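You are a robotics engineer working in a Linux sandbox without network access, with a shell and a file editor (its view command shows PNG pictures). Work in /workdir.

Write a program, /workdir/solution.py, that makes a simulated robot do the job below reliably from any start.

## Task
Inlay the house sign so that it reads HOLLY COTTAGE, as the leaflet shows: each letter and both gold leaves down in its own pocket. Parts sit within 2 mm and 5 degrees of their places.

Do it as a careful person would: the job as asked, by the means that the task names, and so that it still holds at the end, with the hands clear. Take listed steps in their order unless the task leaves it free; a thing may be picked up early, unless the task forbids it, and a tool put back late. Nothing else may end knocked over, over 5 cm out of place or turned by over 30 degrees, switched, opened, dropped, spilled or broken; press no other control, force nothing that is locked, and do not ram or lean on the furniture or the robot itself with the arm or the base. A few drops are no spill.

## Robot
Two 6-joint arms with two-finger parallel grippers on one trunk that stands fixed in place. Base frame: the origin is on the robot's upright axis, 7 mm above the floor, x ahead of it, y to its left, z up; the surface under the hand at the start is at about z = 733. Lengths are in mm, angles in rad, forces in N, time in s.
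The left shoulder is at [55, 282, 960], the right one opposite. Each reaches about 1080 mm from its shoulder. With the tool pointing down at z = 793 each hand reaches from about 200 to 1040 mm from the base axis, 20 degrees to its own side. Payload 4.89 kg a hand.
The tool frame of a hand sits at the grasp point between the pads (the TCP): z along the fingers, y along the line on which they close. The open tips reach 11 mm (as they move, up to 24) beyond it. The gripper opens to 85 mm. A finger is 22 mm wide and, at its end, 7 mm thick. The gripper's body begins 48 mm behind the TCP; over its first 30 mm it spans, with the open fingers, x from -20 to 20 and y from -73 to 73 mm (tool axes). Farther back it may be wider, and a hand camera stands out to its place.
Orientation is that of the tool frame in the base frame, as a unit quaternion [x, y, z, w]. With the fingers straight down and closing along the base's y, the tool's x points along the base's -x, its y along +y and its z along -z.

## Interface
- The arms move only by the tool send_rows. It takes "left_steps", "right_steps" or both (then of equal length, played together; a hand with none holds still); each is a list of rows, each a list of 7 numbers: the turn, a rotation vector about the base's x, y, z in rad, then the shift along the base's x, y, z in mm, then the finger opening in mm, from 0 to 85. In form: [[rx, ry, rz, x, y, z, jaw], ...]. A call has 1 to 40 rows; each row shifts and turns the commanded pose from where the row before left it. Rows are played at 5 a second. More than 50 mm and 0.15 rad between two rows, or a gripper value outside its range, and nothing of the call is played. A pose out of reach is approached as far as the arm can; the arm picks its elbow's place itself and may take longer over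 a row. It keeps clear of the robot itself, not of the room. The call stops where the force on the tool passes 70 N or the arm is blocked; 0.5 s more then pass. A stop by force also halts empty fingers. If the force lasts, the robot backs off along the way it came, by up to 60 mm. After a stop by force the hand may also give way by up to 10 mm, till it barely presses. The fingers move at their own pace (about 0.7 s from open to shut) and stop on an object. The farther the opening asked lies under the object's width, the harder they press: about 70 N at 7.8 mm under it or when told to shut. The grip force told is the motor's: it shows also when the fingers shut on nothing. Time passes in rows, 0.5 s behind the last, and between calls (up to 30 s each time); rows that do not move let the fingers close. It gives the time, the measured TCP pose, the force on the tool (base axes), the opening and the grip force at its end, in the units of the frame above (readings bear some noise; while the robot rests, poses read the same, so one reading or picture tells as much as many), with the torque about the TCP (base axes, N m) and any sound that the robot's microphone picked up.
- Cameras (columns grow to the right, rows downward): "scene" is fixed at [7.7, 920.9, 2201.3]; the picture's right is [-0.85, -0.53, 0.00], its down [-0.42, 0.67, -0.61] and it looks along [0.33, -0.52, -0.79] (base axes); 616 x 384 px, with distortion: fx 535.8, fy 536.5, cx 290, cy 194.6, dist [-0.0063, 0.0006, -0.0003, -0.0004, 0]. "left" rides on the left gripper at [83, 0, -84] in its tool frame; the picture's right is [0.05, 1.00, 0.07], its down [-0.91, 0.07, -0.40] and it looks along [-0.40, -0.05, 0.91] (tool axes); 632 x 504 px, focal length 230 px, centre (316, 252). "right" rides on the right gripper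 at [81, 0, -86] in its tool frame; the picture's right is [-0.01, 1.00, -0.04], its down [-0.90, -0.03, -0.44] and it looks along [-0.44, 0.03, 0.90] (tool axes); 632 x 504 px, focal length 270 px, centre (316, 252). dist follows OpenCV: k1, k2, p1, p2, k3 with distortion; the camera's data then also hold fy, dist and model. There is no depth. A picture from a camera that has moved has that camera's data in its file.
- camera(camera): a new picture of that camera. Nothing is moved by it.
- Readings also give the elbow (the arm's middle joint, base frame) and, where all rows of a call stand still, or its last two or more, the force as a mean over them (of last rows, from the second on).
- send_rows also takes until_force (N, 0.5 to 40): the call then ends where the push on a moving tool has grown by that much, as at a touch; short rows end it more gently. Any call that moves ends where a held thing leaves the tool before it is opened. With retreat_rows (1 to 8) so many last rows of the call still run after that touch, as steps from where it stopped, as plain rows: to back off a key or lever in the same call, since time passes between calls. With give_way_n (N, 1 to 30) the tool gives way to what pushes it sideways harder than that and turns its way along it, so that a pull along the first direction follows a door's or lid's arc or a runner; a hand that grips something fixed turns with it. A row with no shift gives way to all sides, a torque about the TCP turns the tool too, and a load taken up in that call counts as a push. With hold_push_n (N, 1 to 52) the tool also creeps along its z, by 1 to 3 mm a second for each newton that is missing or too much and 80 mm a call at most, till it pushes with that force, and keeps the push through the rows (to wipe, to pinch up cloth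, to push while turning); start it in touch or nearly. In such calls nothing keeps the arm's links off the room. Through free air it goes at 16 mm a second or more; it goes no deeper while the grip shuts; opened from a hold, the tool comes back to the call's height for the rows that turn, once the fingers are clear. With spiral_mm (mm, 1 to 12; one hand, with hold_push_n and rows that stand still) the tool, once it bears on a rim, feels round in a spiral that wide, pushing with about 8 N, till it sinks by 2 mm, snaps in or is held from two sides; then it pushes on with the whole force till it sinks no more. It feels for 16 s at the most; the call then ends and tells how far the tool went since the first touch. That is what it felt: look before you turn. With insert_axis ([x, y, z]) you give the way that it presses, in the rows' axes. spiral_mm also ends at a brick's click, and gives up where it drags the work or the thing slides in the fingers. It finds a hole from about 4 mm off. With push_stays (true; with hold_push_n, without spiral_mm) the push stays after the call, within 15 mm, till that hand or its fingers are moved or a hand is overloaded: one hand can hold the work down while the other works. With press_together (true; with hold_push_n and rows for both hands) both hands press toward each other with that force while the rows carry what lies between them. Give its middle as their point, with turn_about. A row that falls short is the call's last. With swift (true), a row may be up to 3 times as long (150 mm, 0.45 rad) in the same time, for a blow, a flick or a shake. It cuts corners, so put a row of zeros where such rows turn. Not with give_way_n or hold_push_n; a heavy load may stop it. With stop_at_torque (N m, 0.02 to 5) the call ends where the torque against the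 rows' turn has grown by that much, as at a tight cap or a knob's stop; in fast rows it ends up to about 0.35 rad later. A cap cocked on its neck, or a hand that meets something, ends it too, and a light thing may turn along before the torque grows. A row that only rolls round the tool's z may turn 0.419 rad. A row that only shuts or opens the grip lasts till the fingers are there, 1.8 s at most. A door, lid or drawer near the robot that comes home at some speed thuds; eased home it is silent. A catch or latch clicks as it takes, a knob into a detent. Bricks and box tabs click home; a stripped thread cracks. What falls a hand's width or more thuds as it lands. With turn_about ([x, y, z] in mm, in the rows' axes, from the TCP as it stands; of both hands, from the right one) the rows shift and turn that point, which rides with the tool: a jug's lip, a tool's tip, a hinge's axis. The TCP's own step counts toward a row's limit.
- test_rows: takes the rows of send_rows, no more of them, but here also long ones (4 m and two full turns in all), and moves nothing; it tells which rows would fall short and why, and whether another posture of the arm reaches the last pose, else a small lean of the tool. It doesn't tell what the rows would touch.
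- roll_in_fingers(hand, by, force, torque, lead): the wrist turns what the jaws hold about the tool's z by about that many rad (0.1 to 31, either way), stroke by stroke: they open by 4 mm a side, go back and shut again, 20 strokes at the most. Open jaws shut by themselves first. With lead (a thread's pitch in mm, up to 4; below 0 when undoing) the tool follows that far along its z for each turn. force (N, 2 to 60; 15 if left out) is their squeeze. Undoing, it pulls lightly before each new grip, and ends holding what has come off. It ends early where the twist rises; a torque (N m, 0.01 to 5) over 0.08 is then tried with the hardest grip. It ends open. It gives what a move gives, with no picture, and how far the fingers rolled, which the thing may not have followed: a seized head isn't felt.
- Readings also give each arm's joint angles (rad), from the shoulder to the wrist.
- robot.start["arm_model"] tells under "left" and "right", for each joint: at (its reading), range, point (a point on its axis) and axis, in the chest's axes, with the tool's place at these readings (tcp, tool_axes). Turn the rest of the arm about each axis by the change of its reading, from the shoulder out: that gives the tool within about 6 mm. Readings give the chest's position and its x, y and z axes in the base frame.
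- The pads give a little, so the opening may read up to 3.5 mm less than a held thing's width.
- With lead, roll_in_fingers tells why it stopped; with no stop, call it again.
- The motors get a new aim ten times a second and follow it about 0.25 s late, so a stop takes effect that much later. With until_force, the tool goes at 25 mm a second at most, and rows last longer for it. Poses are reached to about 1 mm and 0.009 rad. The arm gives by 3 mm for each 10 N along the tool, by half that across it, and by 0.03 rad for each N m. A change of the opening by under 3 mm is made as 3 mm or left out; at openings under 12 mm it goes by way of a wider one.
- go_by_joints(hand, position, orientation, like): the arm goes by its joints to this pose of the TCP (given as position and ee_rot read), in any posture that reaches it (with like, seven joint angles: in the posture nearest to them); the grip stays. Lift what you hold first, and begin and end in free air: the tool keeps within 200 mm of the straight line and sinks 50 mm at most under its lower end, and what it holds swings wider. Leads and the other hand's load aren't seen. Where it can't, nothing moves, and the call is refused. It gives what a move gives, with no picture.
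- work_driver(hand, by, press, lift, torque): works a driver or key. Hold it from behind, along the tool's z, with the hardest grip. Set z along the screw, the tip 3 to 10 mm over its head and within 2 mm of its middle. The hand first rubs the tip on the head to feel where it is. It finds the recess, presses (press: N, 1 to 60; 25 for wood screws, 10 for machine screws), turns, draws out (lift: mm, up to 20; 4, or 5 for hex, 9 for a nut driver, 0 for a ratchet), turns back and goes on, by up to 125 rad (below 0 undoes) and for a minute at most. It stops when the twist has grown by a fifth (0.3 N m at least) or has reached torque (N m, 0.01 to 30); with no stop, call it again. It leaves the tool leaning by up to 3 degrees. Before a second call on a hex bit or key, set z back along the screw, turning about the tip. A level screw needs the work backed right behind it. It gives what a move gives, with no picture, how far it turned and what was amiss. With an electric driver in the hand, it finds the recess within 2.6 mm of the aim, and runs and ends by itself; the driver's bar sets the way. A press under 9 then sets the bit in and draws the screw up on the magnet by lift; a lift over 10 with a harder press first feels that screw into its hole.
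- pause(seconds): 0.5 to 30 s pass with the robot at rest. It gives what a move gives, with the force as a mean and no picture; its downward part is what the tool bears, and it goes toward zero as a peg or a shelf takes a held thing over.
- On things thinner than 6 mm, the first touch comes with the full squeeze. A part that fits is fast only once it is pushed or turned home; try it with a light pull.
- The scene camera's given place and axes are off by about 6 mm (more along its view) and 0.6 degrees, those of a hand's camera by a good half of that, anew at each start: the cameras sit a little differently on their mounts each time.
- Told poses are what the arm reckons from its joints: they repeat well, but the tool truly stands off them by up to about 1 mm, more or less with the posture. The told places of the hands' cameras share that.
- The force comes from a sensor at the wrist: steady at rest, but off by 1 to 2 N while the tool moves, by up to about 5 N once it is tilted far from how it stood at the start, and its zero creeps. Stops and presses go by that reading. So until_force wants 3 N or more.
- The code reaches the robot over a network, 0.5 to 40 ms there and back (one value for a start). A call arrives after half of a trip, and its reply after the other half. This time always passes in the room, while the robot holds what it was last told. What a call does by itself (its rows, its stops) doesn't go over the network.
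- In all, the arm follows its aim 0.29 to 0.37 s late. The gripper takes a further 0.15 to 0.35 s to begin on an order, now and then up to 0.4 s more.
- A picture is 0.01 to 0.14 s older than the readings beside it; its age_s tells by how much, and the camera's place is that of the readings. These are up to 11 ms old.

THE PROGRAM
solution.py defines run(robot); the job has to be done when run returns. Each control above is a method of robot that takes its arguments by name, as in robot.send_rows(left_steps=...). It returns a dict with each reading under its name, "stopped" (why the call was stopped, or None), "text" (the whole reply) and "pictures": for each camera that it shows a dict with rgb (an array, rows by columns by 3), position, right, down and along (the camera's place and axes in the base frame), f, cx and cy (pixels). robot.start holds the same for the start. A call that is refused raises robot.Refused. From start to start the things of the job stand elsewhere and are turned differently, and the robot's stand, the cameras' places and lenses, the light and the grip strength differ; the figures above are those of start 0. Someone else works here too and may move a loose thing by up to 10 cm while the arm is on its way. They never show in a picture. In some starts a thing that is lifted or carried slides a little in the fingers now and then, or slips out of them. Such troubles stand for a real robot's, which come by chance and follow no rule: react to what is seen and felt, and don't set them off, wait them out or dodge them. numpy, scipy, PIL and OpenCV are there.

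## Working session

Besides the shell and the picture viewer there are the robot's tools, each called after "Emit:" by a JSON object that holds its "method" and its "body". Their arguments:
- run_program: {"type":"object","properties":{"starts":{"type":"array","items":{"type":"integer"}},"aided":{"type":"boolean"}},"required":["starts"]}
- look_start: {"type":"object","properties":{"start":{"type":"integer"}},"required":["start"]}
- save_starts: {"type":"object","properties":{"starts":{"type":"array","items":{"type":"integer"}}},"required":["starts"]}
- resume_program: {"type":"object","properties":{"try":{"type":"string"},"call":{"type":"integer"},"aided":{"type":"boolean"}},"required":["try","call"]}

Start 0 reads:
time_s: 0.0
left_position: [570.5, 265.8, 1076.1]
left_ee_rot: [0.0, 1.0, 0.0, 0.0]
left_ft_force: [0.2, 0.3, 0.2]
left_torque: [-0.05, 0.02, 0.0]
left_width: 85.3
left_grasp_force: 0.0
left_joint angles: [0.038, 0.07, 0.0, 1.67, 1.738, 1.571, 0.038]
left_elbow: [89.1, 411.9, 1383.9]
right_position: [524.9, -193.8, 1083.2]
right_ee_rot: [-0.001, 1.0, 0.0, 0.0]
right_ft_force: [-0.1, -0.5, -0.4]
right_torque: [0.07, -0.03, 0.01]
right_width: 85.3
right_grasp_force: 0.2
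right_joint angles: [0.19, 0.03, 0.0, 1.695, 1.723, 1.571, 0.19]
right_elbow: [70.9, -410.9, 1385.0]
chest position: [0.1, 0.1, 960.0]
chest axes: [[1.0, 0.0, 0.0], [0.0, 1.0, 0.0], [0.0, 0.0, 1.0]]
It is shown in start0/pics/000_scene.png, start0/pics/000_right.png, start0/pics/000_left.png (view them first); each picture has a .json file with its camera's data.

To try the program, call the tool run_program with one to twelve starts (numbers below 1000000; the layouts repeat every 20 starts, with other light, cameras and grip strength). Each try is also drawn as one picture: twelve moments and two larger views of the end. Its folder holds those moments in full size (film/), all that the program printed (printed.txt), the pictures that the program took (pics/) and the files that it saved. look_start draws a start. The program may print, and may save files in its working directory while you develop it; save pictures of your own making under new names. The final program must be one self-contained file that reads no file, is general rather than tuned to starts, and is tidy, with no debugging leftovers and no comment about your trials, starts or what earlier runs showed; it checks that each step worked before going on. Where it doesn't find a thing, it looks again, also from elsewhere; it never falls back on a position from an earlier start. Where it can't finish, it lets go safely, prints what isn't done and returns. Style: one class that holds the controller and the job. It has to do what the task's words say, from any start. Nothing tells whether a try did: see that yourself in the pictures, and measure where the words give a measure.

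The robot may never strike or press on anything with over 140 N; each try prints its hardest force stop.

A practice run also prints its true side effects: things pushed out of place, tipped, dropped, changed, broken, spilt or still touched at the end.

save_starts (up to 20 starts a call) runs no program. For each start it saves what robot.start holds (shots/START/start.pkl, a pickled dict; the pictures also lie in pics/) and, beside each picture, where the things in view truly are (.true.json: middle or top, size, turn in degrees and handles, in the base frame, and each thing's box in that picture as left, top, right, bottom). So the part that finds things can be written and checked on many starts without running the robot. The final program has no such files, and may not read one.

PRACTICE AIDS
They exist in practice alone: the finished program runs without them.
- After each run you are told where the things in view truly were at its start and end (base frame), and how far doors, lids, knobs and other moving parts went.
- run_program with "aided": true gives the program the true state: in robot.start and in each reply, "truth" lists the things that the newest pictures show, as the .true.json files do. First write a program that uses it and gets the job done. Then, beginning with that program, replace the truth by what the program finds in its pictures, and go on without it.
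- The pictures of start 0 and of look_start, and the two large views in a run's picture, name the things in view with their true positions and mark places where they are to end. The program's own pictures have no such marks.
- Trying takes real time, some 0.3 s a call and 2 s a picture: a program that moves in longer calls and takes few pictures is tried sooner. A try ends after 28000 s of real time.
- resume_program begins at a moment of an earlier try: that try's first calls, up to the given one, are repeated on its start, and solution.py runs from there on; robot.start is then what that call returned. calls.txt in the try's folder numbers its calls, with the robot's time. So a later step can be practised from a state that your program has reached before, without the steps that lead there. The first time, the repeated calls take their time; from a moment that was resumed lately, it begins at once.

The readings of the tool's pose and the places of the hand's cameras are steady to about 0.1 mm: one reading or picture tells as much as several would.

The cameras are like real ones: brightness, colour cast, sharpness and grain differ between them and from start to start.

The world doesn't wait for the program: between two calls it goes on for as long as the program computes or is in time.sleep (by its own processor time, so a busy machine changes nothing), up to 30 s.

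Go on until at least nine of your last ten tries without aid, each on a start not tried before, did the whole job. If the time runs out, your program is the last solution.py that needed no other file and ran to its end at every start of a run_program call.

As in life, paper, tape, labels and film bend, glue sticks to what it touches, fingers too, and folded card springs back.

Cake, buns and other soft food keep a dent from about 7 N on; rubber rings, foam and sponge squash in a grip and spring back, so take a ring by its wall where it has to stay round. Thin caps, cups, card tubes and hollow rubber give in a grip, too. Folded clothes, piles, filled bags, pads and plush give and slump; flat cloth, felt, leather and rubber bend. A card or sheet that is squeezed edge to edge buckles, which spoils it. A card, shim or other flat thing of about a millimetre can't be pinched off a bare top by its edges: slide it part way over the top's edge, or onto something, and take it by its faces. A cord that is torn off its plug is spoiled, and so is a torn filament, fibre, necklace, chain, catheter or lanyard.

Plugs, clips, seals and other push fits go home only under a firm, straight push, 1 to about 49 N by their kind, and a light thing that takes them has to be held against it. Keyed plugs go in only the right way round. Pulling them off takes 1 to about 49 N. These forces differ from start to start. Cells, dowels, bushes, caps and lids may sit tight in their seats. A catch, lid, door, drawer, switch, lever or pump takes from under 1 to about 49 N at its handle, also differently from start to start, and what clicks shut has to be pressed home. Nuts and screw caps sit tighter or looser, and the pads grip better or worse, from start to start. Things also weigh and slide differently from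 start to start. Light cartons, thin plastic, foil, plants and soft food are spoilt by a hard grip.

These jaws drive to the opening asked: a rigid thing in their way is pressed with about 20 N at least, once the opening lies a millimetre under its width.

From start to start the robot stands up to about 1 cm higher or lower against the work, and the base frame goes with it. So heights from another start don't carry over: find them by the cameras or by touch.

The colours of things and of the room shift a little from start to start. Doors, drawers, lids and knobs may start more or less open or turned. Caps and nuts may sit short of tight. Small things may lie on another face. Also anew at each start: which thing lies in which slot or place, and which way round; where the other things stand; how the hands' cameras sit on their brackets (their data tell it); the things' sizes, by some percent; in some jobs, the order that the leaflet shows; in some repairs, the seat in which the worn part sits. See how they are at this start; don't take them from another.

```bash
cd /workdir && ls -laR . | head -50 && cat start0/pics/*.json && nproc && python3 -c "import cv2, scipy, numpy; print(cv2.__version__, scipy.__version__, numpy.__version__)"
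```

```text
.:
total 16
drwxr-xr-x  4 agent agent 4096 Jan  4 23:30 .
drwxr-xr-x 22 root  root  4096 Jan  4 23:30 ..
drwxr-xr-x  2 agent agent 4096 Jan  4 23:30 pics
drwxr-xr-x  3 agent agent 4096 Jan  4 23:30 start0

./pics:
total 8
drwxr-xr-x 2 agent agent 4096 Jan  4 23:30 .
drwxr-xr-x 4 agent agent 4096 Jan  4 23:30 ..

./start0:
total 12
drwxr-xr-x 3 agent agent 4096 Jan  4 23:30 .
drwxr-xr-x 4 agent agent 4096 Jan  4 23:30 ..
drwxr-xr-x 2 agent agent 4096 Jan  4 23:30 pics

./start0/pics:
total 1200
drwxr-xr-x 2 agent agent   4096 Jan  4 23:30 .
drwxr-xr-x 3 agent agent   4096 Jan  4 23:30 ..
-rw-r--r-- 1 agent agent    196 Jan  1  1970 000_left.json
-rw-r--r-- 1 agent agent 384669 Jan  1  1970 000_left.png
-rw-r--r-- 1 agent agent    197 Jan  1  1970 000_right.json
-rw-r--r-- 1 agent agent 469434 Jan  1  1970 000_right.png
-rw-r--r-- 1 agent agent    275 Jan  1  1970 000_scene.json
-rw-r--r-- 1 agent agent 351116 Jan  1  1970 000_scene.png
{"position": [487.3, 266.2, 1159.8], "right": [-0.0506, 0.9959, -0.0747], "down": [0.9139, 0.0763, 0.3989], "along": [0.403, -0.0482, -0.914], "f": 230.0, "cx": 316.0, "cy": 252.0, "age_s": 0.024}{"position": [445.1, -193.6, 1169.2], "right": [0.0091, 0.9991, 0.0406], "down": [0.8979, -0.0261, 0.4395], "along": [0.4401, 0.0324, -0.8974], "f": 269.9, "cx": 316.0, "cy": 252.0, "age_s": 0.017}{"position": [7.7, 920.9, 2201.3], "right": [-0.8484, -0.5293, 0.0], "down": [-0.4176, 0.6694, -0.6145], "along": [0.3252, -0.5214, -0.7889], "f": 535.8, "cx": 290.0, "cy": 194.6, "fy": 536.5, "dist": [-0.0063, 0.0006, -0.0003, -0.0004, 0], "model": "radial", "age_s": 0.036}2
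4.12.0 1.16.1 2.3.5
```

View /workdir/start0/pics/000_scene.png

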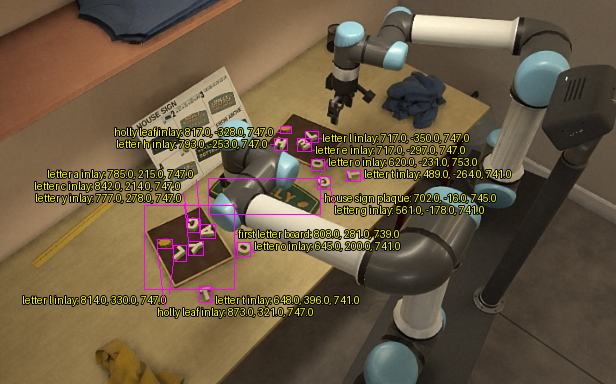

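View /workdir/start0/pics/000_right.png

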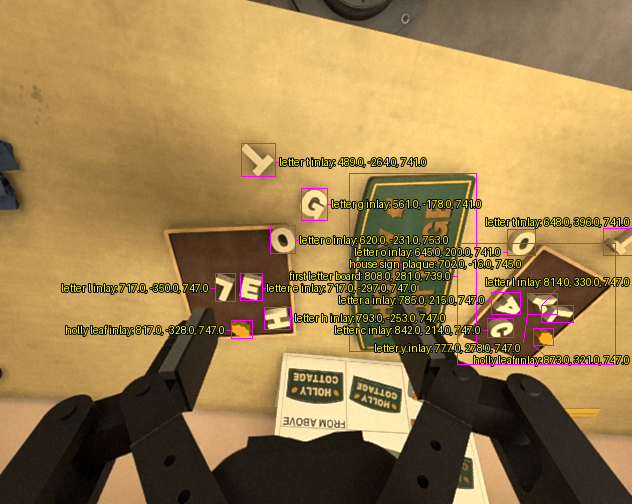

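View /workdir/start0/pics/000_left.png

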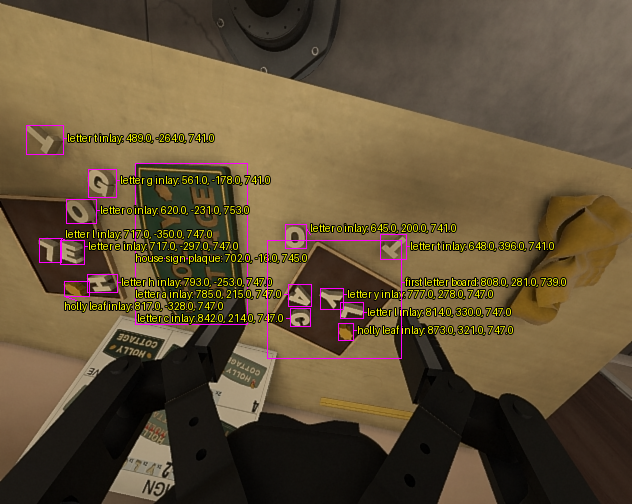

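Emit:
{"method": "save_starts", "body": {"starts": [0,1,2,3,4,5,6,7,8,9,10,11,12,13,14,15,16,17,18,19]}}

```text
shots/0: start.pkl, pics/000_scene.true.json, pics/000_right.true.json, pics/000_left.true.json
shots/1: start.pkl, pics/000_scene.true.json, pics/000_right.true.json, pics/000_left.true.json
shots/2: start.pkl, pics/000_scene.true.json, pics/000_right.true.json, pics/000_left.true.json
shots/3: start.pkl, pics/000_scene.true.json, pics/000_right.true.json, pics/000_left.true.json
shots/4: start.pkl, pics/000_scene.true.json, pics/000_right.true.json, pics/000_left.true.json
shots/5: start.pkl, pics/000_scene.true.json, pics/000_right.true.json, pics/000_left.true.json
shots/6: start.pkl, pics/000_scene.true.json, pics/000_right.true.json, pics/000_left.true.json
shots/7: start.pkl, pics/000_scene.true.json, pics/000_right.true.json, pics/000_left.true.json
shots/8: start.pkl, pics/000_scene.true.json, pics/000_right.true.json, pics/000_left.true.json
shots/9: start.pkl, pics/000_scene.true.json, pics/000_right.true.json, pics/000_left.true.json
shots/10: start.pkl, pics/000_scene.true.json, pics/000_right.true.json, pics/000_left.true.json
shots/11: start.pkl, pics/000_scene.true.json, pics/000_right.true.json, pics/000_left.true.json
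shots/12: start.pkl, pics/000_scene.true.json, pics/000_right.true.json, pics/000_left.true.json
shots/13: start.pkl, pics/000_scene.true.json, pics/000_right.true.json, pics/000_left.true.json
shots/14: start.pkl, pics/000_scene.true.json, pics/000_right.true.json, pics/000_left.true.json
shots/15: start.pkl, pics/000_scene.true.json, pics/000_right.true.json, pics/000_left.true.json
shots/16: start.pkl, pics/000_scene.true.json, pics/000_right.true.json, pics/000_left.true.json
shots/17: start.pkl, pics/000_scene.true.json, pics/000_right.true.json, pics/000_left.true.json
shots/18: start.pkl, pics/000_scene.true.json, pics/000_right.true.json, pics/000_left.true.json
shots/19: start.pkl, pics/000_scene.true.json, pics/000_right.true.json, pics/000_left.true.json
```

```bash
cd /workdir && ls shots/0 shots/0/pics && cat shots/0/pics/000_right.true.json && echo && cat shots/0/pics/000_scene.true.json && python3 -c "
import pickle
d=pickle.load(open('shots/0/start.pkl','rb'))
for k,v in d.items():
    if k=='pictures':
        for c,p in v.items(): print(c,{a:(b.shape if a=='rgb' else b) for a,b in p.items()})
    else: print(k,repr(v))
"
```

```text
shots/0:
pics
start.pkl

shots/0/pics:
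000_left.json
000_left.png
000_left.true.json
000_right.json
000_right.png
000_right.true.json
000_scene.json
000_scene.png
000_scene.true.json
{"time_s": 0.0, "things": [{"name": "house sign plaque", "centre": [702.0, -16.0, 745.0], "size": [360.0, 191.0, 24.0], "yaw": -179.0, "tilt": 0, "foot_top_z": [733.0, 757.0], "box": [349, 173, 476, 351]}, {"name": "letter h inlay", "centre": [793.0, -253.0, 747.0], "size": [36.0, 43.0, 16.0], "yaw": -170.0, "tilt": 0, "foot_top_z": [739.0, 755.0], "box": [264, 307, 290, 329]}, {"name": "letter o inlay", "centre": [620.0, -231.0, 753.0], "size": [39.0, 44.0, 16.0], "yaw": -72.0, "tilt": 0, "foot_top_z": [745.0, 761.0], "box": [270, 225, 295, 253]}, {"name": "letter l inlay", "centre": [814.0, 330.0, 747.0], "size": [30.0, 43.0, 16.0], "yaw": -12.0, "tilt": 0, "foot_top_z": [739.0, 755.0], "box": [541, 305, 573, 322]}, {"name": "letter l inlay", "centre": [717.0, -350.0, 747.0], "size": [30.0, 43.0, 16.0], "yaw": -118.0, "tilt": 0, "foot_top_z": [739.0, 755.0], "box": [215, 273, 235, 301]}, {"name": "letter y inlay", "centre": [777.0, 278.0, 747.0], "size": [40.0, 43.0, 16.0], "yaw": -26.0, "tilt": 0, "foot_top_z": [739.0, 755.0], "box": [527, 293, 557, 314]}, {"name": "letter c inlay", "centre": [842.0, 214.0, 747.0], "size": [36.0, 44.0, 16.0], "yaw": 18.0, "tilt": 0, "foot_top_z": [739.0, 755.0], "box": [487, 318, 513, 337]}, {"name": "letter o inlay", "centre": [645.0, 200.0, 741.0], "size": [39.0, 44.0, 16.0], "yaw": -89.0, "tilt": 0, "foot_top_z": [733.0, 749.0], "box": [507, 229, 535, 255]}, {"name": "letter t inlay", "centre": [648.0, 396.0, 741.0], "size": [35.0, 43.0, 16.0], "yaw": -127.0, "tilt": 0, "foot_top_z": [733.0, 749.0], "box": [603, 228, 632, 255]}, {"name": "letter t inlay", "centre": [489.0, -264.0, 741.0], "size":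 [35.0, 43.0, 16.0], "yaw": -47.0, "tilt": 0, "foot_top_z": [733.0, 749.0], "box": [241, 143, 275, 176]}, {"name": "letter a inlay", "centre": [785.0, 215.0, 747.0], "size": [39.0, 43.0, 16.0], "yaw": -34.0, "tilt": 0, "foot_top_z": [739.0, 755.0], "box": [491, 292, 520, 314]}, {"name": "letter g inlay", "centre": [561.0, -178.0, 741.0], "size": [38.0, 44.0, 16.0], "yaw": 59.0, "tilt": 0, "foot_top_z": [733.0, 749.0], "box": [301, 188, 327, 220]}, {"name": "letter e inlay", "centre": [717.0, -297.0, 747.0], "size": [31.0, 43.0, 16.0], "yaw": 72.0, "tilt": 0, "foot_top_z": [739.0, 755.0], "box": [240, 273, 262, 300]}, {"name": "holly leaf inlay", "centre": [873.0, 321.0, 747.0], "size": [45.0, 27.0, 16.0], "yaw": -138.0, "tilt": 0, "foot_top_z": [739.0, 755.0], "box": [533, 328, 553, 345]}, {"name": "holly leaf inlay", "centre": [817.0, -328.0, 747.0], "size": [45.0, 27.0, 16.0], "yaw": 48.0, "tilt": 0, "foot_top_z": [739.0, 755.0], "box": [231, 320, 252, 338]}, {"name": "first letter board", "centre": [808.0, 281.0, 739.0], "size": [209.0, 246.0, 12.0], "yaw": -117.0, "tilt": 0, "foot_top_z": [733.0, 745.0], "box": [457, 243, 615, 364]}]}
{"time_s": 0.0, "things": [{"name": "house sign plaque", "centre": [702.0, -16.0, 745.0], "size": [360.0, 191.0, 24.0], "yaw": -179.0, "tilt": 0, "foot_top_z": [733.0, 757.0], "box": [208, 178, 320, 214]}, {"name": "letter h inlay", "centre": [793.0, -253.0, 747.0], "size": [36.0, 43.0, 16.0], "yaw": -170.0, "tilt": 0, "foot_top_z": [739.0, 755.0], "box": [274, 138, 287, 150]}, {"name": "letter o inlay", "centre": [620.0, -231.0, 753.0], "size": [39.0, 44.0, 16.0], "yaw": -72.0, "tilt": 0, "foot_top_z": [745.0, 761.0], "box": [311, 159, 324, 170]}, {"name": "letter l inlay", "centre": [814.0, 330.0, 747.0], "size": [30.0, 43.0, 16.0], "yaw":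 -12.0, "tilt": 0, "foot_top_z": [739.0, 755.0], "box": [173, 245, 186, 261]}, {"name": "letter l inlay", "centre": [717.0, -350.0, 747.0], "size": [30.0, 43.0, 16.0], "yaw": -118.0, "tilt": 0, "foot_top_z": [739.0, 755.0], "box": [305, 131, 318, 142]}, {"name": "letter y inlay", "centre": [777.0, 278.0, 747.0], "size": [40.0, 43.0, 16.0], "yaw": -26.0, "tilt": 0, "foot_top_z": [739.0, 755.0], "box": [188, 241, 203, 255]}, {"name": "letter c inlay", "centre": [842.0, 214.0, 747.0], "size": [36.0, 44.0, 16.0], "yaw": 18.0, "tilt": 0, "foot_top_z": [739.0, 755.0], "box": [187, 218, 199, 232]}, {"name": "letter o inlay", "centre": [645.0, 200.0, 741.0], "size": [39.0, 44.0, 16.0], "yaw": -89.0, "tilt": 0, "foot_top_z": [733.0, 749.0], "box": [237, 242, 250, 256]}, {"name": "letter t inlay", "centre": [648.0, 396.0, 741.0], "size": [35.0, 43.0, 16.0], "yaw": -127.0, "tilt": 0, "foot_top_z": [733.0, 749.0], "box": [199, 286, 211, 302]}, {"name": "letter t inlay", "centre": [489.0, -264.0, 741.0], "size": [35.0, 43.0, 16.0], "yaw": -47.0, "tilt": 0, "foot_top_z": [733.0, 749.0], "box": [346, 170, 360, 181]}, {"name": "letter a inlay", "centre": [785.0, 215.0, 747.0], "size": [39.0, 43.0, 16.0], "yaw": -34.0, "tilt": 0, "foot_top_z": [739.0, 755.0], "box": [200, 224, 215, 238]}, {"name": "letter g inlay", "centre": [561.0, -178.0, 741.0], "size": [38.0, 44.0, 16.0], "yaw": 59.0, "tilt": 0, "foot_top_z": [733.0, 749.0], "box": [317, 176, 330, 189]}, {"name": "letter e inlay", "centre": [717.0, -297.0, 747.0], "size": [31.0, 43.0, 16.0], "yaw": 72.0, "tilt": 0, "foot_top_z": [739.0, 755.0], "box": [297, 138, 311, 151]}, {"name": "holly leaf inlay", "centre": [873.0, 321.0, 747.0], "size": [45.0, 27.0, 16.0], "yaw": -138.0, "tilt": 0, "foot_top_z": [739.0, 755.0], "box": [157, 239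, 172, 248]}, {"name": "holly leaf inlay", "centre": [817.0, -328.0, 747.0], "size": [45.0, 27.0, 16.0], "yaw": 48.0, "tilt": 0, "foot_top_z": [739.0, 755.0], "box": [280, 126, 291, 133]}, {"name": "first letter board", "centre": [808.0, 281.0, 739.0], "size": [209.0, 246.0, 12.0], "yaw": -117.0, "tilt": 0, "foot_top_z": [733.0, 745.0], "box": [144, 205, 234, 289]}]}stopped None
text 'time_s: 0.0\nleft_position: [570.5, 265.8, 1076.1]\nleft_ee_rot: [0.0, 1.0, 0.0, 0.0]\nleft_ft_force: [0.2, 0.3, 0.2]\nleft_torque: [-0.05, 0.02, 0.0]\nleft_width: 85.3\nleft_grasp_force: 0.0\nleft_joint angles: [0.038, 0.07, 0.0, 1.67, 1.738, 1.571, 0.038]\nleft_elbow: [89.1, 411.9, 1383.9]\nright_position: [524.9, -193.8, 1083.2]\nright_ee_rot: [-0.001, 1.0, 0.0, 0.0]\nright_ft_force: [-0.1, -0.5, -0.4]\nright_torque: [0.07, -0.03, 0.01]\nright_width: 85.3\nright_grasp_force: 0.2\nright_joint angles: [0.19, 0.03, 0.0, 1.695, 1.723, 1.571, 0.19]\nright_elbow: [70.9, -410.9, 1385.0]\nchest position: [0.1, 0.1, 960.0]\nchest axes: [[1.0, 0.0, 0.0], [0.0, 1.0, 0.0], [0.0, 0.0, 1.0]]'
time_s 0.0
left_position [570.5, 265.8, 1076.1]
left_ee_rot [0.0, 1.0, 0.0, 0.0]
left_ft_force [0.2, 0.3, 0.2]
left_torque [-0.05, 0.02, 0.0]
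left_width 85.3
left_grasp_force 0.0
left_joint angles [0.038, 0.07, 0.0, 1.67, 1.738, 1.571, 0.038]
left_elbow [89.1, 411.9, 1383.9]
right_position [524.9, -193.8, 1083.2]
right_ee_rot [-0.001, 1.0, 0.0, 0.0]
right_ft_force [-0.1, -0.5, -0.4]
right_torque [0.07, -0.03, 0.01]
right_width 85.3
right_grasp_force 0.2
right_joint angles [0.19, 0.03, 0.0, 1.695, 1.723, 1.571, 0.19]
right_elbow [70.9, -410.9, 1385.0]
chest position [0.1, 0.1, 960.0]
chest axes [[1.0, 0.0, 0.0], [0.0, 1.0, 0.0], [0.0, 0.0, 1.0]]
scene {'position': array([   7.7,  920.9, 2201.3]), 'right': array([-0.8484, -0.5293,  0.    ]), 'down': array([-0.4176,  0.6694, -0.6145]), 'along': array([ 0.3252, -0.5214, -0.7889]), 'f': 535.8, 'cx': 290.0, 'cy': 194.6, 'fy': 536.5, 'dist': array([-0.0063,  0.0006, -0.0003, -0.0004,  0.    ]), 'model': 'radial', 'age_s': 0.036, 'rgb': (384, 616, 3)}
right {'position': array([ 445.1, -193.6, 1169.2]), 'right': array([0.0091, 0.9991, 0.0406]), 'down': array([ 0.8979, -0.0261,  0.4395]), 'along': array([ 0.4401,  0.0324, -0.8974]), 'f': 269.9, 'cx': 316.0, 'cy': 252.0, 'age_s': 0.017, 'rgb': (504, 632, 3)}
left {'position': array([ 487.3,  266.2, 1159.8]), 'right': array([-0.0506,  0.9959, -0.0747]), 'down': array([0.9139, 0.0763, 0.3989]), 'along': array([ 0.403 , -0.0482, -0.914 ]), 'f': 230.0, 'cx': 316.0, 'cy': 252.0, 'age_s': 0.024, 'rgb': (504, 632, 3)}
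arm_model {'left': {'at': [0.0391, 0.06981, 0.00017, 1.66941, 1.73905, 1.57097, 0.0391], 'range': [[-2.96706, 2.96706], [-1.65806, 1.95477], [0.0, 0.0], [0.03491, 2.86234], [-1.15192, 4.76475], [-2.96706, 2.96706], [-3.05433, 3.05433]], 'point': [[60.0, 420.0, 0.0], [54.6, 282.1, 0.0], [54.6, 282.1, 0.0], [89.3, 411.8, 424.0], [475.5, 396.7, 358.3], [470.5, 269.8, 358.3], [570.4, 265.9, 258.3]], 'axis': [[0.0, 0.0, -1.0], [0.0391, 0.9992, 0.0], [0.0, 0.0, 0.0], [0.0391, 0.9992, 0.0], [-0.0391, -0.9992, 0.0], [0.9992, -0.0391, -0.0002], [0.0002, -0.0002, 1.0]], 'slides': [False, False, False, False, False, False, False], 'tcp': [570.4, 266.0, 116.2], 'tool_axes': [[-1.0, 0.0, 0.0002], [0.0, 1.0, 0.0002], [-0.0002, 0.0002, -1.0]]}, 'right': {'at': [0.19094, 0.02915, 0.0, 1.69419, 1.72247, 1.57132, 0.18954], 'range': [[-2.96706, 2.96706], [-1.65806, 1.95477], [0.0, 0.0], [0.03491, 2.86234], [-1.15192, 4.76475], [-2.96706, 2.96706], [-3.05433, 3.05433]], 'point': [[60.0, -420.0, 0.0], [33.8, -284.5, 0.0], [33.8, -284.5, 0.0], [70.8, -410.8, 424.8], [451.2, -337.2, 365.3], [427.1, -212.6, 365.3], [525.2, -193.7, 265.2]], 'axis': [[0.0, 0.0, 1.0], [-0.1898, 0.9818, 0.0], [0.0, 0.0, 0.0], [-0.1898, 0.9818, 0.0], [0.1898, -0.9818, 0.0], [-0.9818, -0.1898, 0.0009], [-0.0008, -0.0008, -1.0]], 'slides': [False, False, False, False, False, False, False], 'tcp': [525.1, -193.8, 123.1], 'tool_axes': [[-1.0, -0.0014, 0.0008], [-0.0014, 1.0, -0.0008], [-0.0008, -0.0008, -1.0]]}}
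```

```bash
cd /workdir && mkdir -p dev out && cat > dev/list.py <<'E'
import json,pickle
for s in range(20):
    th={}
    for c in ('scene','left','right'):
        for t in json.load(open(f'shots/{s}/pics/000_{c}.true.json'))['things']:
            th[(t['name'],tuple(t['centre']))]=t
    d=pickle.load(open(f'shots/{s}/start.pkl','rb'))
    print('---',s,d['left_position'],d['right_position'],[ (c,p['f'],p['rgb'].shape, p.get('dist')) for c,p in d['pictures'].items()])
    for t in th.values(): print('  ',t['name'][:18].ljust(18),t['centre'],t['size'],t['yaw'],t['tilt'],t['foot_top_z'])
E
python3 dev/list.py > out/list.txt; head -120 out/list.txt
```

```text
--- 0 [570.5, 265.8, 1076.1] [524.9, -193.8, 1083.2] [('scene', 535.8, (384, 616, 3), array([-0.0063,  0.0006, -0.0003, -0.0004,  0.    ])), ('right', 269.9, (504, 632, 3), None), ('left', 230.0, (504, 632, 3), None)]
   house sign plaque  [702.0, -16.0, 745.0] [360.0, 191.0, 24.0] -179.0 0 [733.0, 757.0]
   letter h inlay     [793.0, -253.0, 747.0] [36.0, 43.0, 16.0] -170.0 0 [739.0, 755.0]
   letter o inlay     [620.0, -231.0, 753.0] [39.0, 44.0, 16.0] -72.0 0 [745.0, 761.0]
   letter l inlay     [814.0, 330.0, 747.0] [30.0, 43.0, 16.0] -12.0 0 [739.0, 755.0]
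   letter l inlay     [717.0, -350.0, 747.0] [30.0, 43.0, 16.0] -118.0 0 [739.0, 755.0]
   letter y inlay     [777.0, 278.0, 747.0] [40.0, 43.0, 16.0] -26.0 0 [739.0, 755.0]
   letter c inlay     [842.0, 214.0, 747.0] [36.0, 44.0, 16.0] 18.0 0 [739.0, 755.0]
   letter o inlay     [645.0, 200.0, 741.0] [39.0, 44.0, 16.0] -89.0 0 [733.0, 749.0]
   letter t inlay     [648.0, 396.0, 741.0] [35.0, 43.0, 16.0] -127.0 0 [733.0, 749.0]
   letter t inlay     [489.0, -264.0, 741.0] [35.0, 43.0, 16.0] -47.0 0 [733.0, 749.0]
   letter a inlay     [785.0, 215.0, 747.0] [39.0, 43.0, 16.0] -34.0 0 [739.0, 755.0]
   letter g inlay     [561.0, -178.0, 741.0] [38.0, 44.0, 16.0] 59.0 0 [733.0, 749.0]
   letter e inlay     [717.0, -297.0, 747.0] [31.0, 43.0, 16.0] 72.0 0 [739.0, 755.0]
   holly leaf inlay   [873.0, 321.0, 747.0] [45.0, 27.0, 16.0] -138.0 0 [739.0, 755.0]
   holly leaf inlay   [817.0, -328.0, 747.0] [45.0, 27.0, 16.0] 48.0 0 [739.0, 755.0]
   first letter board [808.0, 281.0, 739.0] [209.0, 246.0, 12.0] -117.0 0 [733.0, 745.0]
--- 1 [556.8, 65.0, 1070.1] [691.9, -388.6, 1025.8] [('scene', 468.7, (384, 616, 3), array([-0.0431,  0.0037, -0.0007,  0.0001,  0.    ])), ('right', 273.0, (504, 632, 3), None), ('left', 266.6, (504, 632, 3), None)]
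   house sign plaque  [701.0, -45.0, 743.0] [321.0, 170.0, 21.0] -1.0 0 [732.0, 753.0]
   letter h inlay     [737.0, 300.0, 745.0] [32.0, 38.0, 14.0] -59.0 0 [738.0, 752.0]
   letter o inlay     [831.0, 172.0, 745.0] [35.0, 39.0, 14.0] 88.0 0 [738.0, 752.0]
   letter l inlay     [761.0, 259.0, 745.0] [27.0, 38.0, 14.0] 77.0 0 [738.0, 752.0]
   letter l inlay     [731.0, -317.0, 745.0] [27.0, 38.0, 14.0] -103.0 0 [738.0, 752.0]
   letter y inlay     [470.0, -327.0, 739.0] [35.0, 38.0, 14.0] -177.0 0 [732.0, 746.0]
   letter c inlay     [594.0, -303.0, 745.0] [32.0, 39.0, 14.0] -55.0 0 [738.0, 752.0]
   letter o inlay     [579.0, 166.0, 739.0] [35.0, 39.0, 14.0] 108.0 0 [732.0, 746.0]
   letter t inlay     [751.0, -279.0, 745.0] [31.0, 38.0, 14.0] -82.0 0 [738.0, 752.0]
   letter t inlay     [648.0, -378.0, 745.0] [31.0, 38.0, 14.0] -11.0 0 [738.0, 752.0]
   letter a inlay     [684.0, 261.0, 745.0] [35.0, 38.0, 14.0] -51.0 0 [738.0, 752.0]
   letter g inlay     [766.0, 191.0, 745.0] [34.0, 39.0, 14.0] -169.0 0 [738.0, 752.0]
   letter e inlay     [702.0, -270.0, 748.0] [28.0, 38.0, 14.0] 1.0 10 [738.0, 759.0]
   holly leaf inlay   [831.0, 279.0, 745.0] [40.0, 24.0, 14.0] -179.0 0 [738.0, 752.0]
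   holly leaf inlay   [781.0, -336.0, 745.0] [40.0, 24.0, 14.0] 124.0 0 [738.0, 752.0]
   second letter boar [695.0, -355.0, 738.0] [205.0, 246.0, 11.0] -81.0 0 [732.0, 743.0]
--- 2 [610.6, 299.0, 1052.8] [569.3, -200.8, 1026.9] [('scene', 514.9, (384, 616, 3), array([-0.0332,  0.0276, -0.0007,  0.0008,  0.    ])), ('right', 233.7, (504, 632, 3), None), ('left', 278.1, (504, 632, 3), None)]
   house sign plaque  [634.0, 45.0, 744.0] [360.0, 190.0, 24.0] -18.0 0 [733.0, 756.0]
   letter h inlay     [562.0, 387.0, 741.0] [36.0, 43.0, 16.0] -83.0 0 [733.0, 749.0]
   letter o inlay     [707.0, 265.0, 746.0] [39.0, 44.0, 16.0] -92.0 0 [738.0, 754.0]
   letter l inlay     [737.0, 366.0, 746.0] [30.0, 43.0, 16.0] -120.0 0 [738.0, 754.0]
   letter l inlay     [753.0, -407.0, 746.0] [30.0, 43.0, 16.0] -68.0 0 [738.0, 754.0]
   letter y inlay     [623.0, 277.0, 746.0] [39.0, 43.0, 16.0] -71.0 0 [738.0, 754.0]
   letter c inlay     [820.0, -304.0, 746.0] [36.0, 44.0, 16.0] -86.0 0 [738.0, 754.0]
   letter o inlay     [685.0, -394.0, 746.0] [39.0, 44.0, 16.0] 100.0 0 [738.0, 754.0]
   letter t inlay     [764.0, -317.0, 746.0] [35.0, 43.0, 16.0] 124.0 0 [738.0, 754.0]
   letter t inlay     [512.0, -216.0, 741.0] [35.0, 43.0, 16.0] -138.0 0 [733.0, 749.0]
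   letter a inlay     [771.0, 209.0, 746.0] [39.0, 43.0, 16.0] -23.0 0 [738.0, 754.0]
   letter g inlay     [544.0, -325.0, 741.0] [38.0, 44.0, 16.0] -100.0 0 [733.0, 749.0]
   letter e inlay     [676.0, 322.0, 746.0] [31.0, 43.0, 16.0] -130.0 0 [738.0, 754.0]
   holly leaf inlay   [763.0, 287.0, 746.0] [45.0, 27.0, 16.0] -161.0 0 [738.0, 754.0]
   holly leaf inlay   [794.0, -426.0, 746.0] [45.0, 27.0, 16.0] -65.0 0 [738.0, 754.0]
   first letter board [716.0, 300.0, 738.0] [217.0, 233.0, 12.0] -104.0 0 [733.0, 744.0]
--- 3 [687.0, 362.4, 1040.6] [565.3, -218.5, 1058.9] [('scene', 388.2, (384, 616, 3), array([-0.0037,  0.0122,  0.0001,  0.    ,  0.    ])), ('right', 263.5, (504, 632, 3), None), ('left', 281.0, (504, 632, 3), None)]
   house sign plaque  [785.0, -30.0, 748.0] [320.0, 169.0, 21.0] -89.0 0 [737.0, 758.0]
   letter h inlay     [521.0, 251.0, 745.0] [32.0, 38.0, 14.0] -127.0 0 [738.0, 752.0]
   letter o inlay     [796.0, 259.0, 750.0] [34.0, 39.0, 14.0] 150.0 0 [743.0, 757.0]
   letter l inlay     [832.0, -296.0, 750.0] [26.0, 38.0, 14.0] 171.0 0 [743.0, 757.0]
   letter l inlay     [874.0, -362.0, 750.0] [26.0, 38.0, 14.0] -156.0 0 [743.0, 757.0]
   letter y inlay     [618.0, 312.0, 750.0] [35.0, 38.0, 14.0] 31.0 0 [743.0, 757.0]
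   letter c inlay     [711.0, 245.0, 750.0] [32.0, 39.0, 14.0] 176.0 0 [743.0, 757.0]
   letter o inlay     [779.0, -358.0, 750.0] [34.0, 39.0, 14.0] -130.0 0 [743.0, 757.0]
   letter t inlay     [533.0, 176.0, 745.0] [31.0, 38.0, 14.0] 135.0 0 [738.0, 752.0]
   letter t inlay     [894.0, -250.0, 750.0] [31.0, 38.0, 14.0] 15.0 0 [743.0, 757.0]
   letter a inlay     [778.0, -303.0, 750.0] [35.0, 38.0, 14.0] -66.0 0 [743.0, 757.0]
   letter g inlay     [682.0, -331.0, 745.0] [34.0, 39.0, 14.0] 23.0 0 [738.0, 752.0]
   letter e inlay     [680.0, 318.0, 750.0] [28.0, 38.0, 14.0] -100.0 0 [743.0, 757.0]
   holly leaf inlay   [756.0, 389.0, 750.0] [40.0, 24.0, 14.0] -100.0 0 [743.0, 757.0]
   holly leaf inlay   [934.0, -347.0, 750.0] [40.0, 24.0, 14.0] 91.0 0 [743.0, 757.0]
   first letter board [714.0, 292.0, 743.0] [222.0, 228.0, 11.0] -66.0 0 [737.0, 749.0]
--- 4 [592.6, 249.2, 1070.4] [610.7, -329.5, 1008.0] [('scene', 525.2, (384, 616, 3), array([ 0.0037,  0.0094,  0.0002, -0.0007,  0.    ])), ('right', 238.4, (504, 632, 3), None), ('left', 246.4, (504, 632, 3), None)]
   house sign plaque  [693.0, 13.0, 741.0] [313.0, 166.0, 21.0] -103.0 0 [730.0, 751.0]
   letter h inlay     [518.0, 296.0, 737.0] [31.0, 37.0, 14.0] 140.0 0 [730.0, 744.0]
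   letter o inlay     [789.0, 257.0, 744.0] [34.0, 38.0, 14.0] 134.0 0 [737.0, 751.0]
   letter l inlay     [715.0, 364.0, 744.0] [26.0, 37.0, 14.0] -12.0 0 [737.0, 751.0]
   letter l inlay     [646.0, -258.0, 744.0] [26.0, 37.0, 14.0] 70.0 0 [737.0, 751.0]
   letter y inlay     [555.0, -138.0, 737.0] [34.0, 37.0, 14.0] 173.0 0 [730.0, 744.0]
   letter c inlay     [664.0, 269.0, 744.0] [31.0, 38.0, 14.0] 149.0 0 [737.0, 751.0]
   letter o inlay     [543.0, 420.0, 737.0] [34.0, 38.0, 14.0] -9.0 0 [730.0, 744.0]
   letter t inlay     [490.0, 204.0, 737.0] [30.0, 37.0, 14.0] -59.0 0 [730.0, 744.0]
   letter t inlay     [563.0, -363.0, 744.0] [30.0, 37.0, 14.0] 97.0 0 [737.0, 751.0]
   letter a inlay     [704.0, -286.0, 744.0] [34.0, 37.0, 14.0] -34.0 0 [737.0, 751.0]
   letter g inlay     [421.0, -290.0, 737.0] [33.0, 38.0, 14.0] -118.0 0 [730.0, 744.0]
   letter e inlay     [673.0, -360.0, 744.0] [27.0, 37.0, 14.0] 82.0 0 [737.0, 751.0]
   holly leaf inlay   [788.0, 397.0, 744.0] [39.0, 24.0, 14.0] 138.0 0 [737.0, 751.0]
   holly leaf inlay   [735.0, -376.0, 744.0] [39.0, 24.0, 14.0] 13.0 0 [737.0, 751.0]
   second letter boar [646.0, -315.0, 737.0] [225.0, 246.0, 13.0] -87.0 0 [730.0, 743.0]
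--- 5 [442.5, 540.4, 1099.7] [472.9, 40.9, 1001.3] [('scene', 546.6, (384, 616, 3), array([-0.0499, -0.006 ,  0.0009, -0.0004,  0.    ])), ('right', 277.4, (504, 632, 3), None), ('left', 263.7, (504, 632, 3), None)]
   house sign plaque  [727.0, 235.0, 760.0] [325.0, 172.0, 21.0] -74.0 0 [750.0, 771.0]
   letter h inlay     [456.0, 585.0, 757.0] [32.0, 38.0, 14.0] -103.0 0 [750.0, 764.0]
   letter o inlay     [728.0, -41.0, 763.0] [35.0, 40.0, 14.0] 14.0 0 [755.0, 770.0]
   letter l inlay     [607.0, 447.0, 763.0] [27.0, 38.0, 14.0] 94.0 0 [755.0, 770.0]
   letter l inlay     [719.0, -134.0, 763.0] [27.0, 38.0, 14.0] 152.0 0 [755.0, 770.0]
   letter y inlay     [656.0, -57.0, 763.0] [36.0, 38.0, 14.0] -125.0 0 [755.0, 770.0]
   letter c inlay     [670.0, 471.0, 763.0] [32.0, 40.0, 14.0] 145.0 0 [755.0, 770.0]
   letter o inlay     [792.0, 1.0, 763.0] [35.0, 40.0, 14.0] 141.0 0 [755.0, 770.0]
   letter t inlay     [453.0, 423.0, 757.0] [31.0, 38.0, 14.0] -155.0 0 [750.0, 764.0]
   letter t inlay     [569.0, -187.0, 757.0] [31.0, 38.0, 14.0] 34.0 0 [750.0, 764.0]
   letter a inlay     [523.0, 543.0, 763.0] [35.0, 38.0, 14.0] -162.0 0 [755.0, 770.0]
   letter g inlay     [580.0, -100.0, 757.0] [34.0, 40.0, 14.0] -158.0 0 [750.0, 764.0]
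   letter e inlay     [586.0, 484.0, 763.0] [28.0, 38.0, 14.0] 67.0 0 [755.0, 770.0]
   holly leaf inlay   [660.0, 577.0, 763.0] [41.0, 25.0, 14.0] 52.0 0 [755.0, 770.0]
   holly leaf inlay   [803.0, -65.0, 763.0] [41.0, 25.0, 14.0] 113.0 0 [755.0, 770.0]
   first letter board [616.0, 529.0, 755.0] [224.0, 246.0, 11.0] -84.0 0 [750.0, 761.0]
--- 6 [557.5, 57.5, 1096.0] [485.7, -372.2, 1010.5] [('scene', 453.6, (384, 616, 3), array([-0.0292,  0.0124, -0.0009, -0.0027,  0.    ])), ('right', 275.8, (504, 632, 3), None), ('left', 230.0, (504, 632, 3), None)]
   house sign plaque  [722.0, -177.0, 756.0] [318.0, 169.0, 21.0] -178.0 0 [746.0, 767.0]
   letter h inlay     [622.0, 205.0, 753.0] [31.0, 38.0, 14.0] 150.0 0 [746.0, 760.0]
   letter o inlay     [663.0, -486.0, 759.0] [34.0, 39.0, 14.0] -88.0 0 [752.0, 766.0]
   letter l inlay     [720.0, -466.0, 759.0] [26.0, 38.0, 14.0] 105.0 0 [752.0, 766.0]
   letter l inlay     [684.0, -376.0, 759.0] [26.0, 38.0, 14.0] -168.0 0 [752.0, 766.0]
   letter y inlay     [851.0, 84.0, 759.0] [35.0, 38.0, 14.0] 15.0 0 [752.0, 766.0]
   letter c inlay     [613.0, -409.0, 759.0] [32.0, 39.0, 14.0] -175.0 0 [752.0, 766.0]
   letter o inlay     [644.0, 78.0, 753.0] [34.0, 39.0, 14.0] 177.0 0 [746.0, 760.0]
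   letter t inlay     [762.0, 133.0, 759.0] [31.0, 38.0, 14.0] -103.0 0 [752.0, 766.0]
   letter t inlay     [791.0, -436.0, 759.0] [31.0, 38.0, 14.0] 157.0 0 [752.0, 766.0]
   letter a inlay     [908.0, 61.0, 759.0] [35.0, 38.0, 14.0] 64.0 0 [752.0, 766.0]
   letter g inlay     [502.0, -457.0, 753.0] [33.0, 39.0, 14.0] -72.0 0 [746.0, 760.0]
   letter e inlay     [856.0, 172.0, 759.0] [28.0, 38.0, 14.0] 30.0 0 [752.0, 766.0]
   holly leaf inlay   [927.0, 154.0, 759.0] [40.0, 24.0, 14.0] 171.0 0 [752.0, 766.0]
   holly leaf inlay   [798.0, -506.0, 759.0] [40.0, 24.0, 14.0] 97.0 0 [752.0, 766.0]
   second letter boar [705.0, -454.0, 752.0] [225.0, 238.0, 13.0] -84.0 0 [746.0, 758.0]
--- 7 [634.1, 189.9, 1071.6] [576.0, -189.3, 1006.1] [('scene', 440.8, (384, 616, 3), array([ 0.0222, -0.0153,  0.    ,  0.0001,  0.    ])), ('right', 279.7, (504, 632, 3), None), ('left', 238.5, (504, 632, 3), None)]
```

```bash
cd /workdir && python3 -c "
from PIL import Image
im=Image.new('RGB',(1264*1,1008*1))
a=Image.open('shots/0/pics/000_right.png').crop((130,120,630,504)).resize((1500,1152),Image.LANCZOS); a.save('out/a.png')
"
```

```text
(no output)
```

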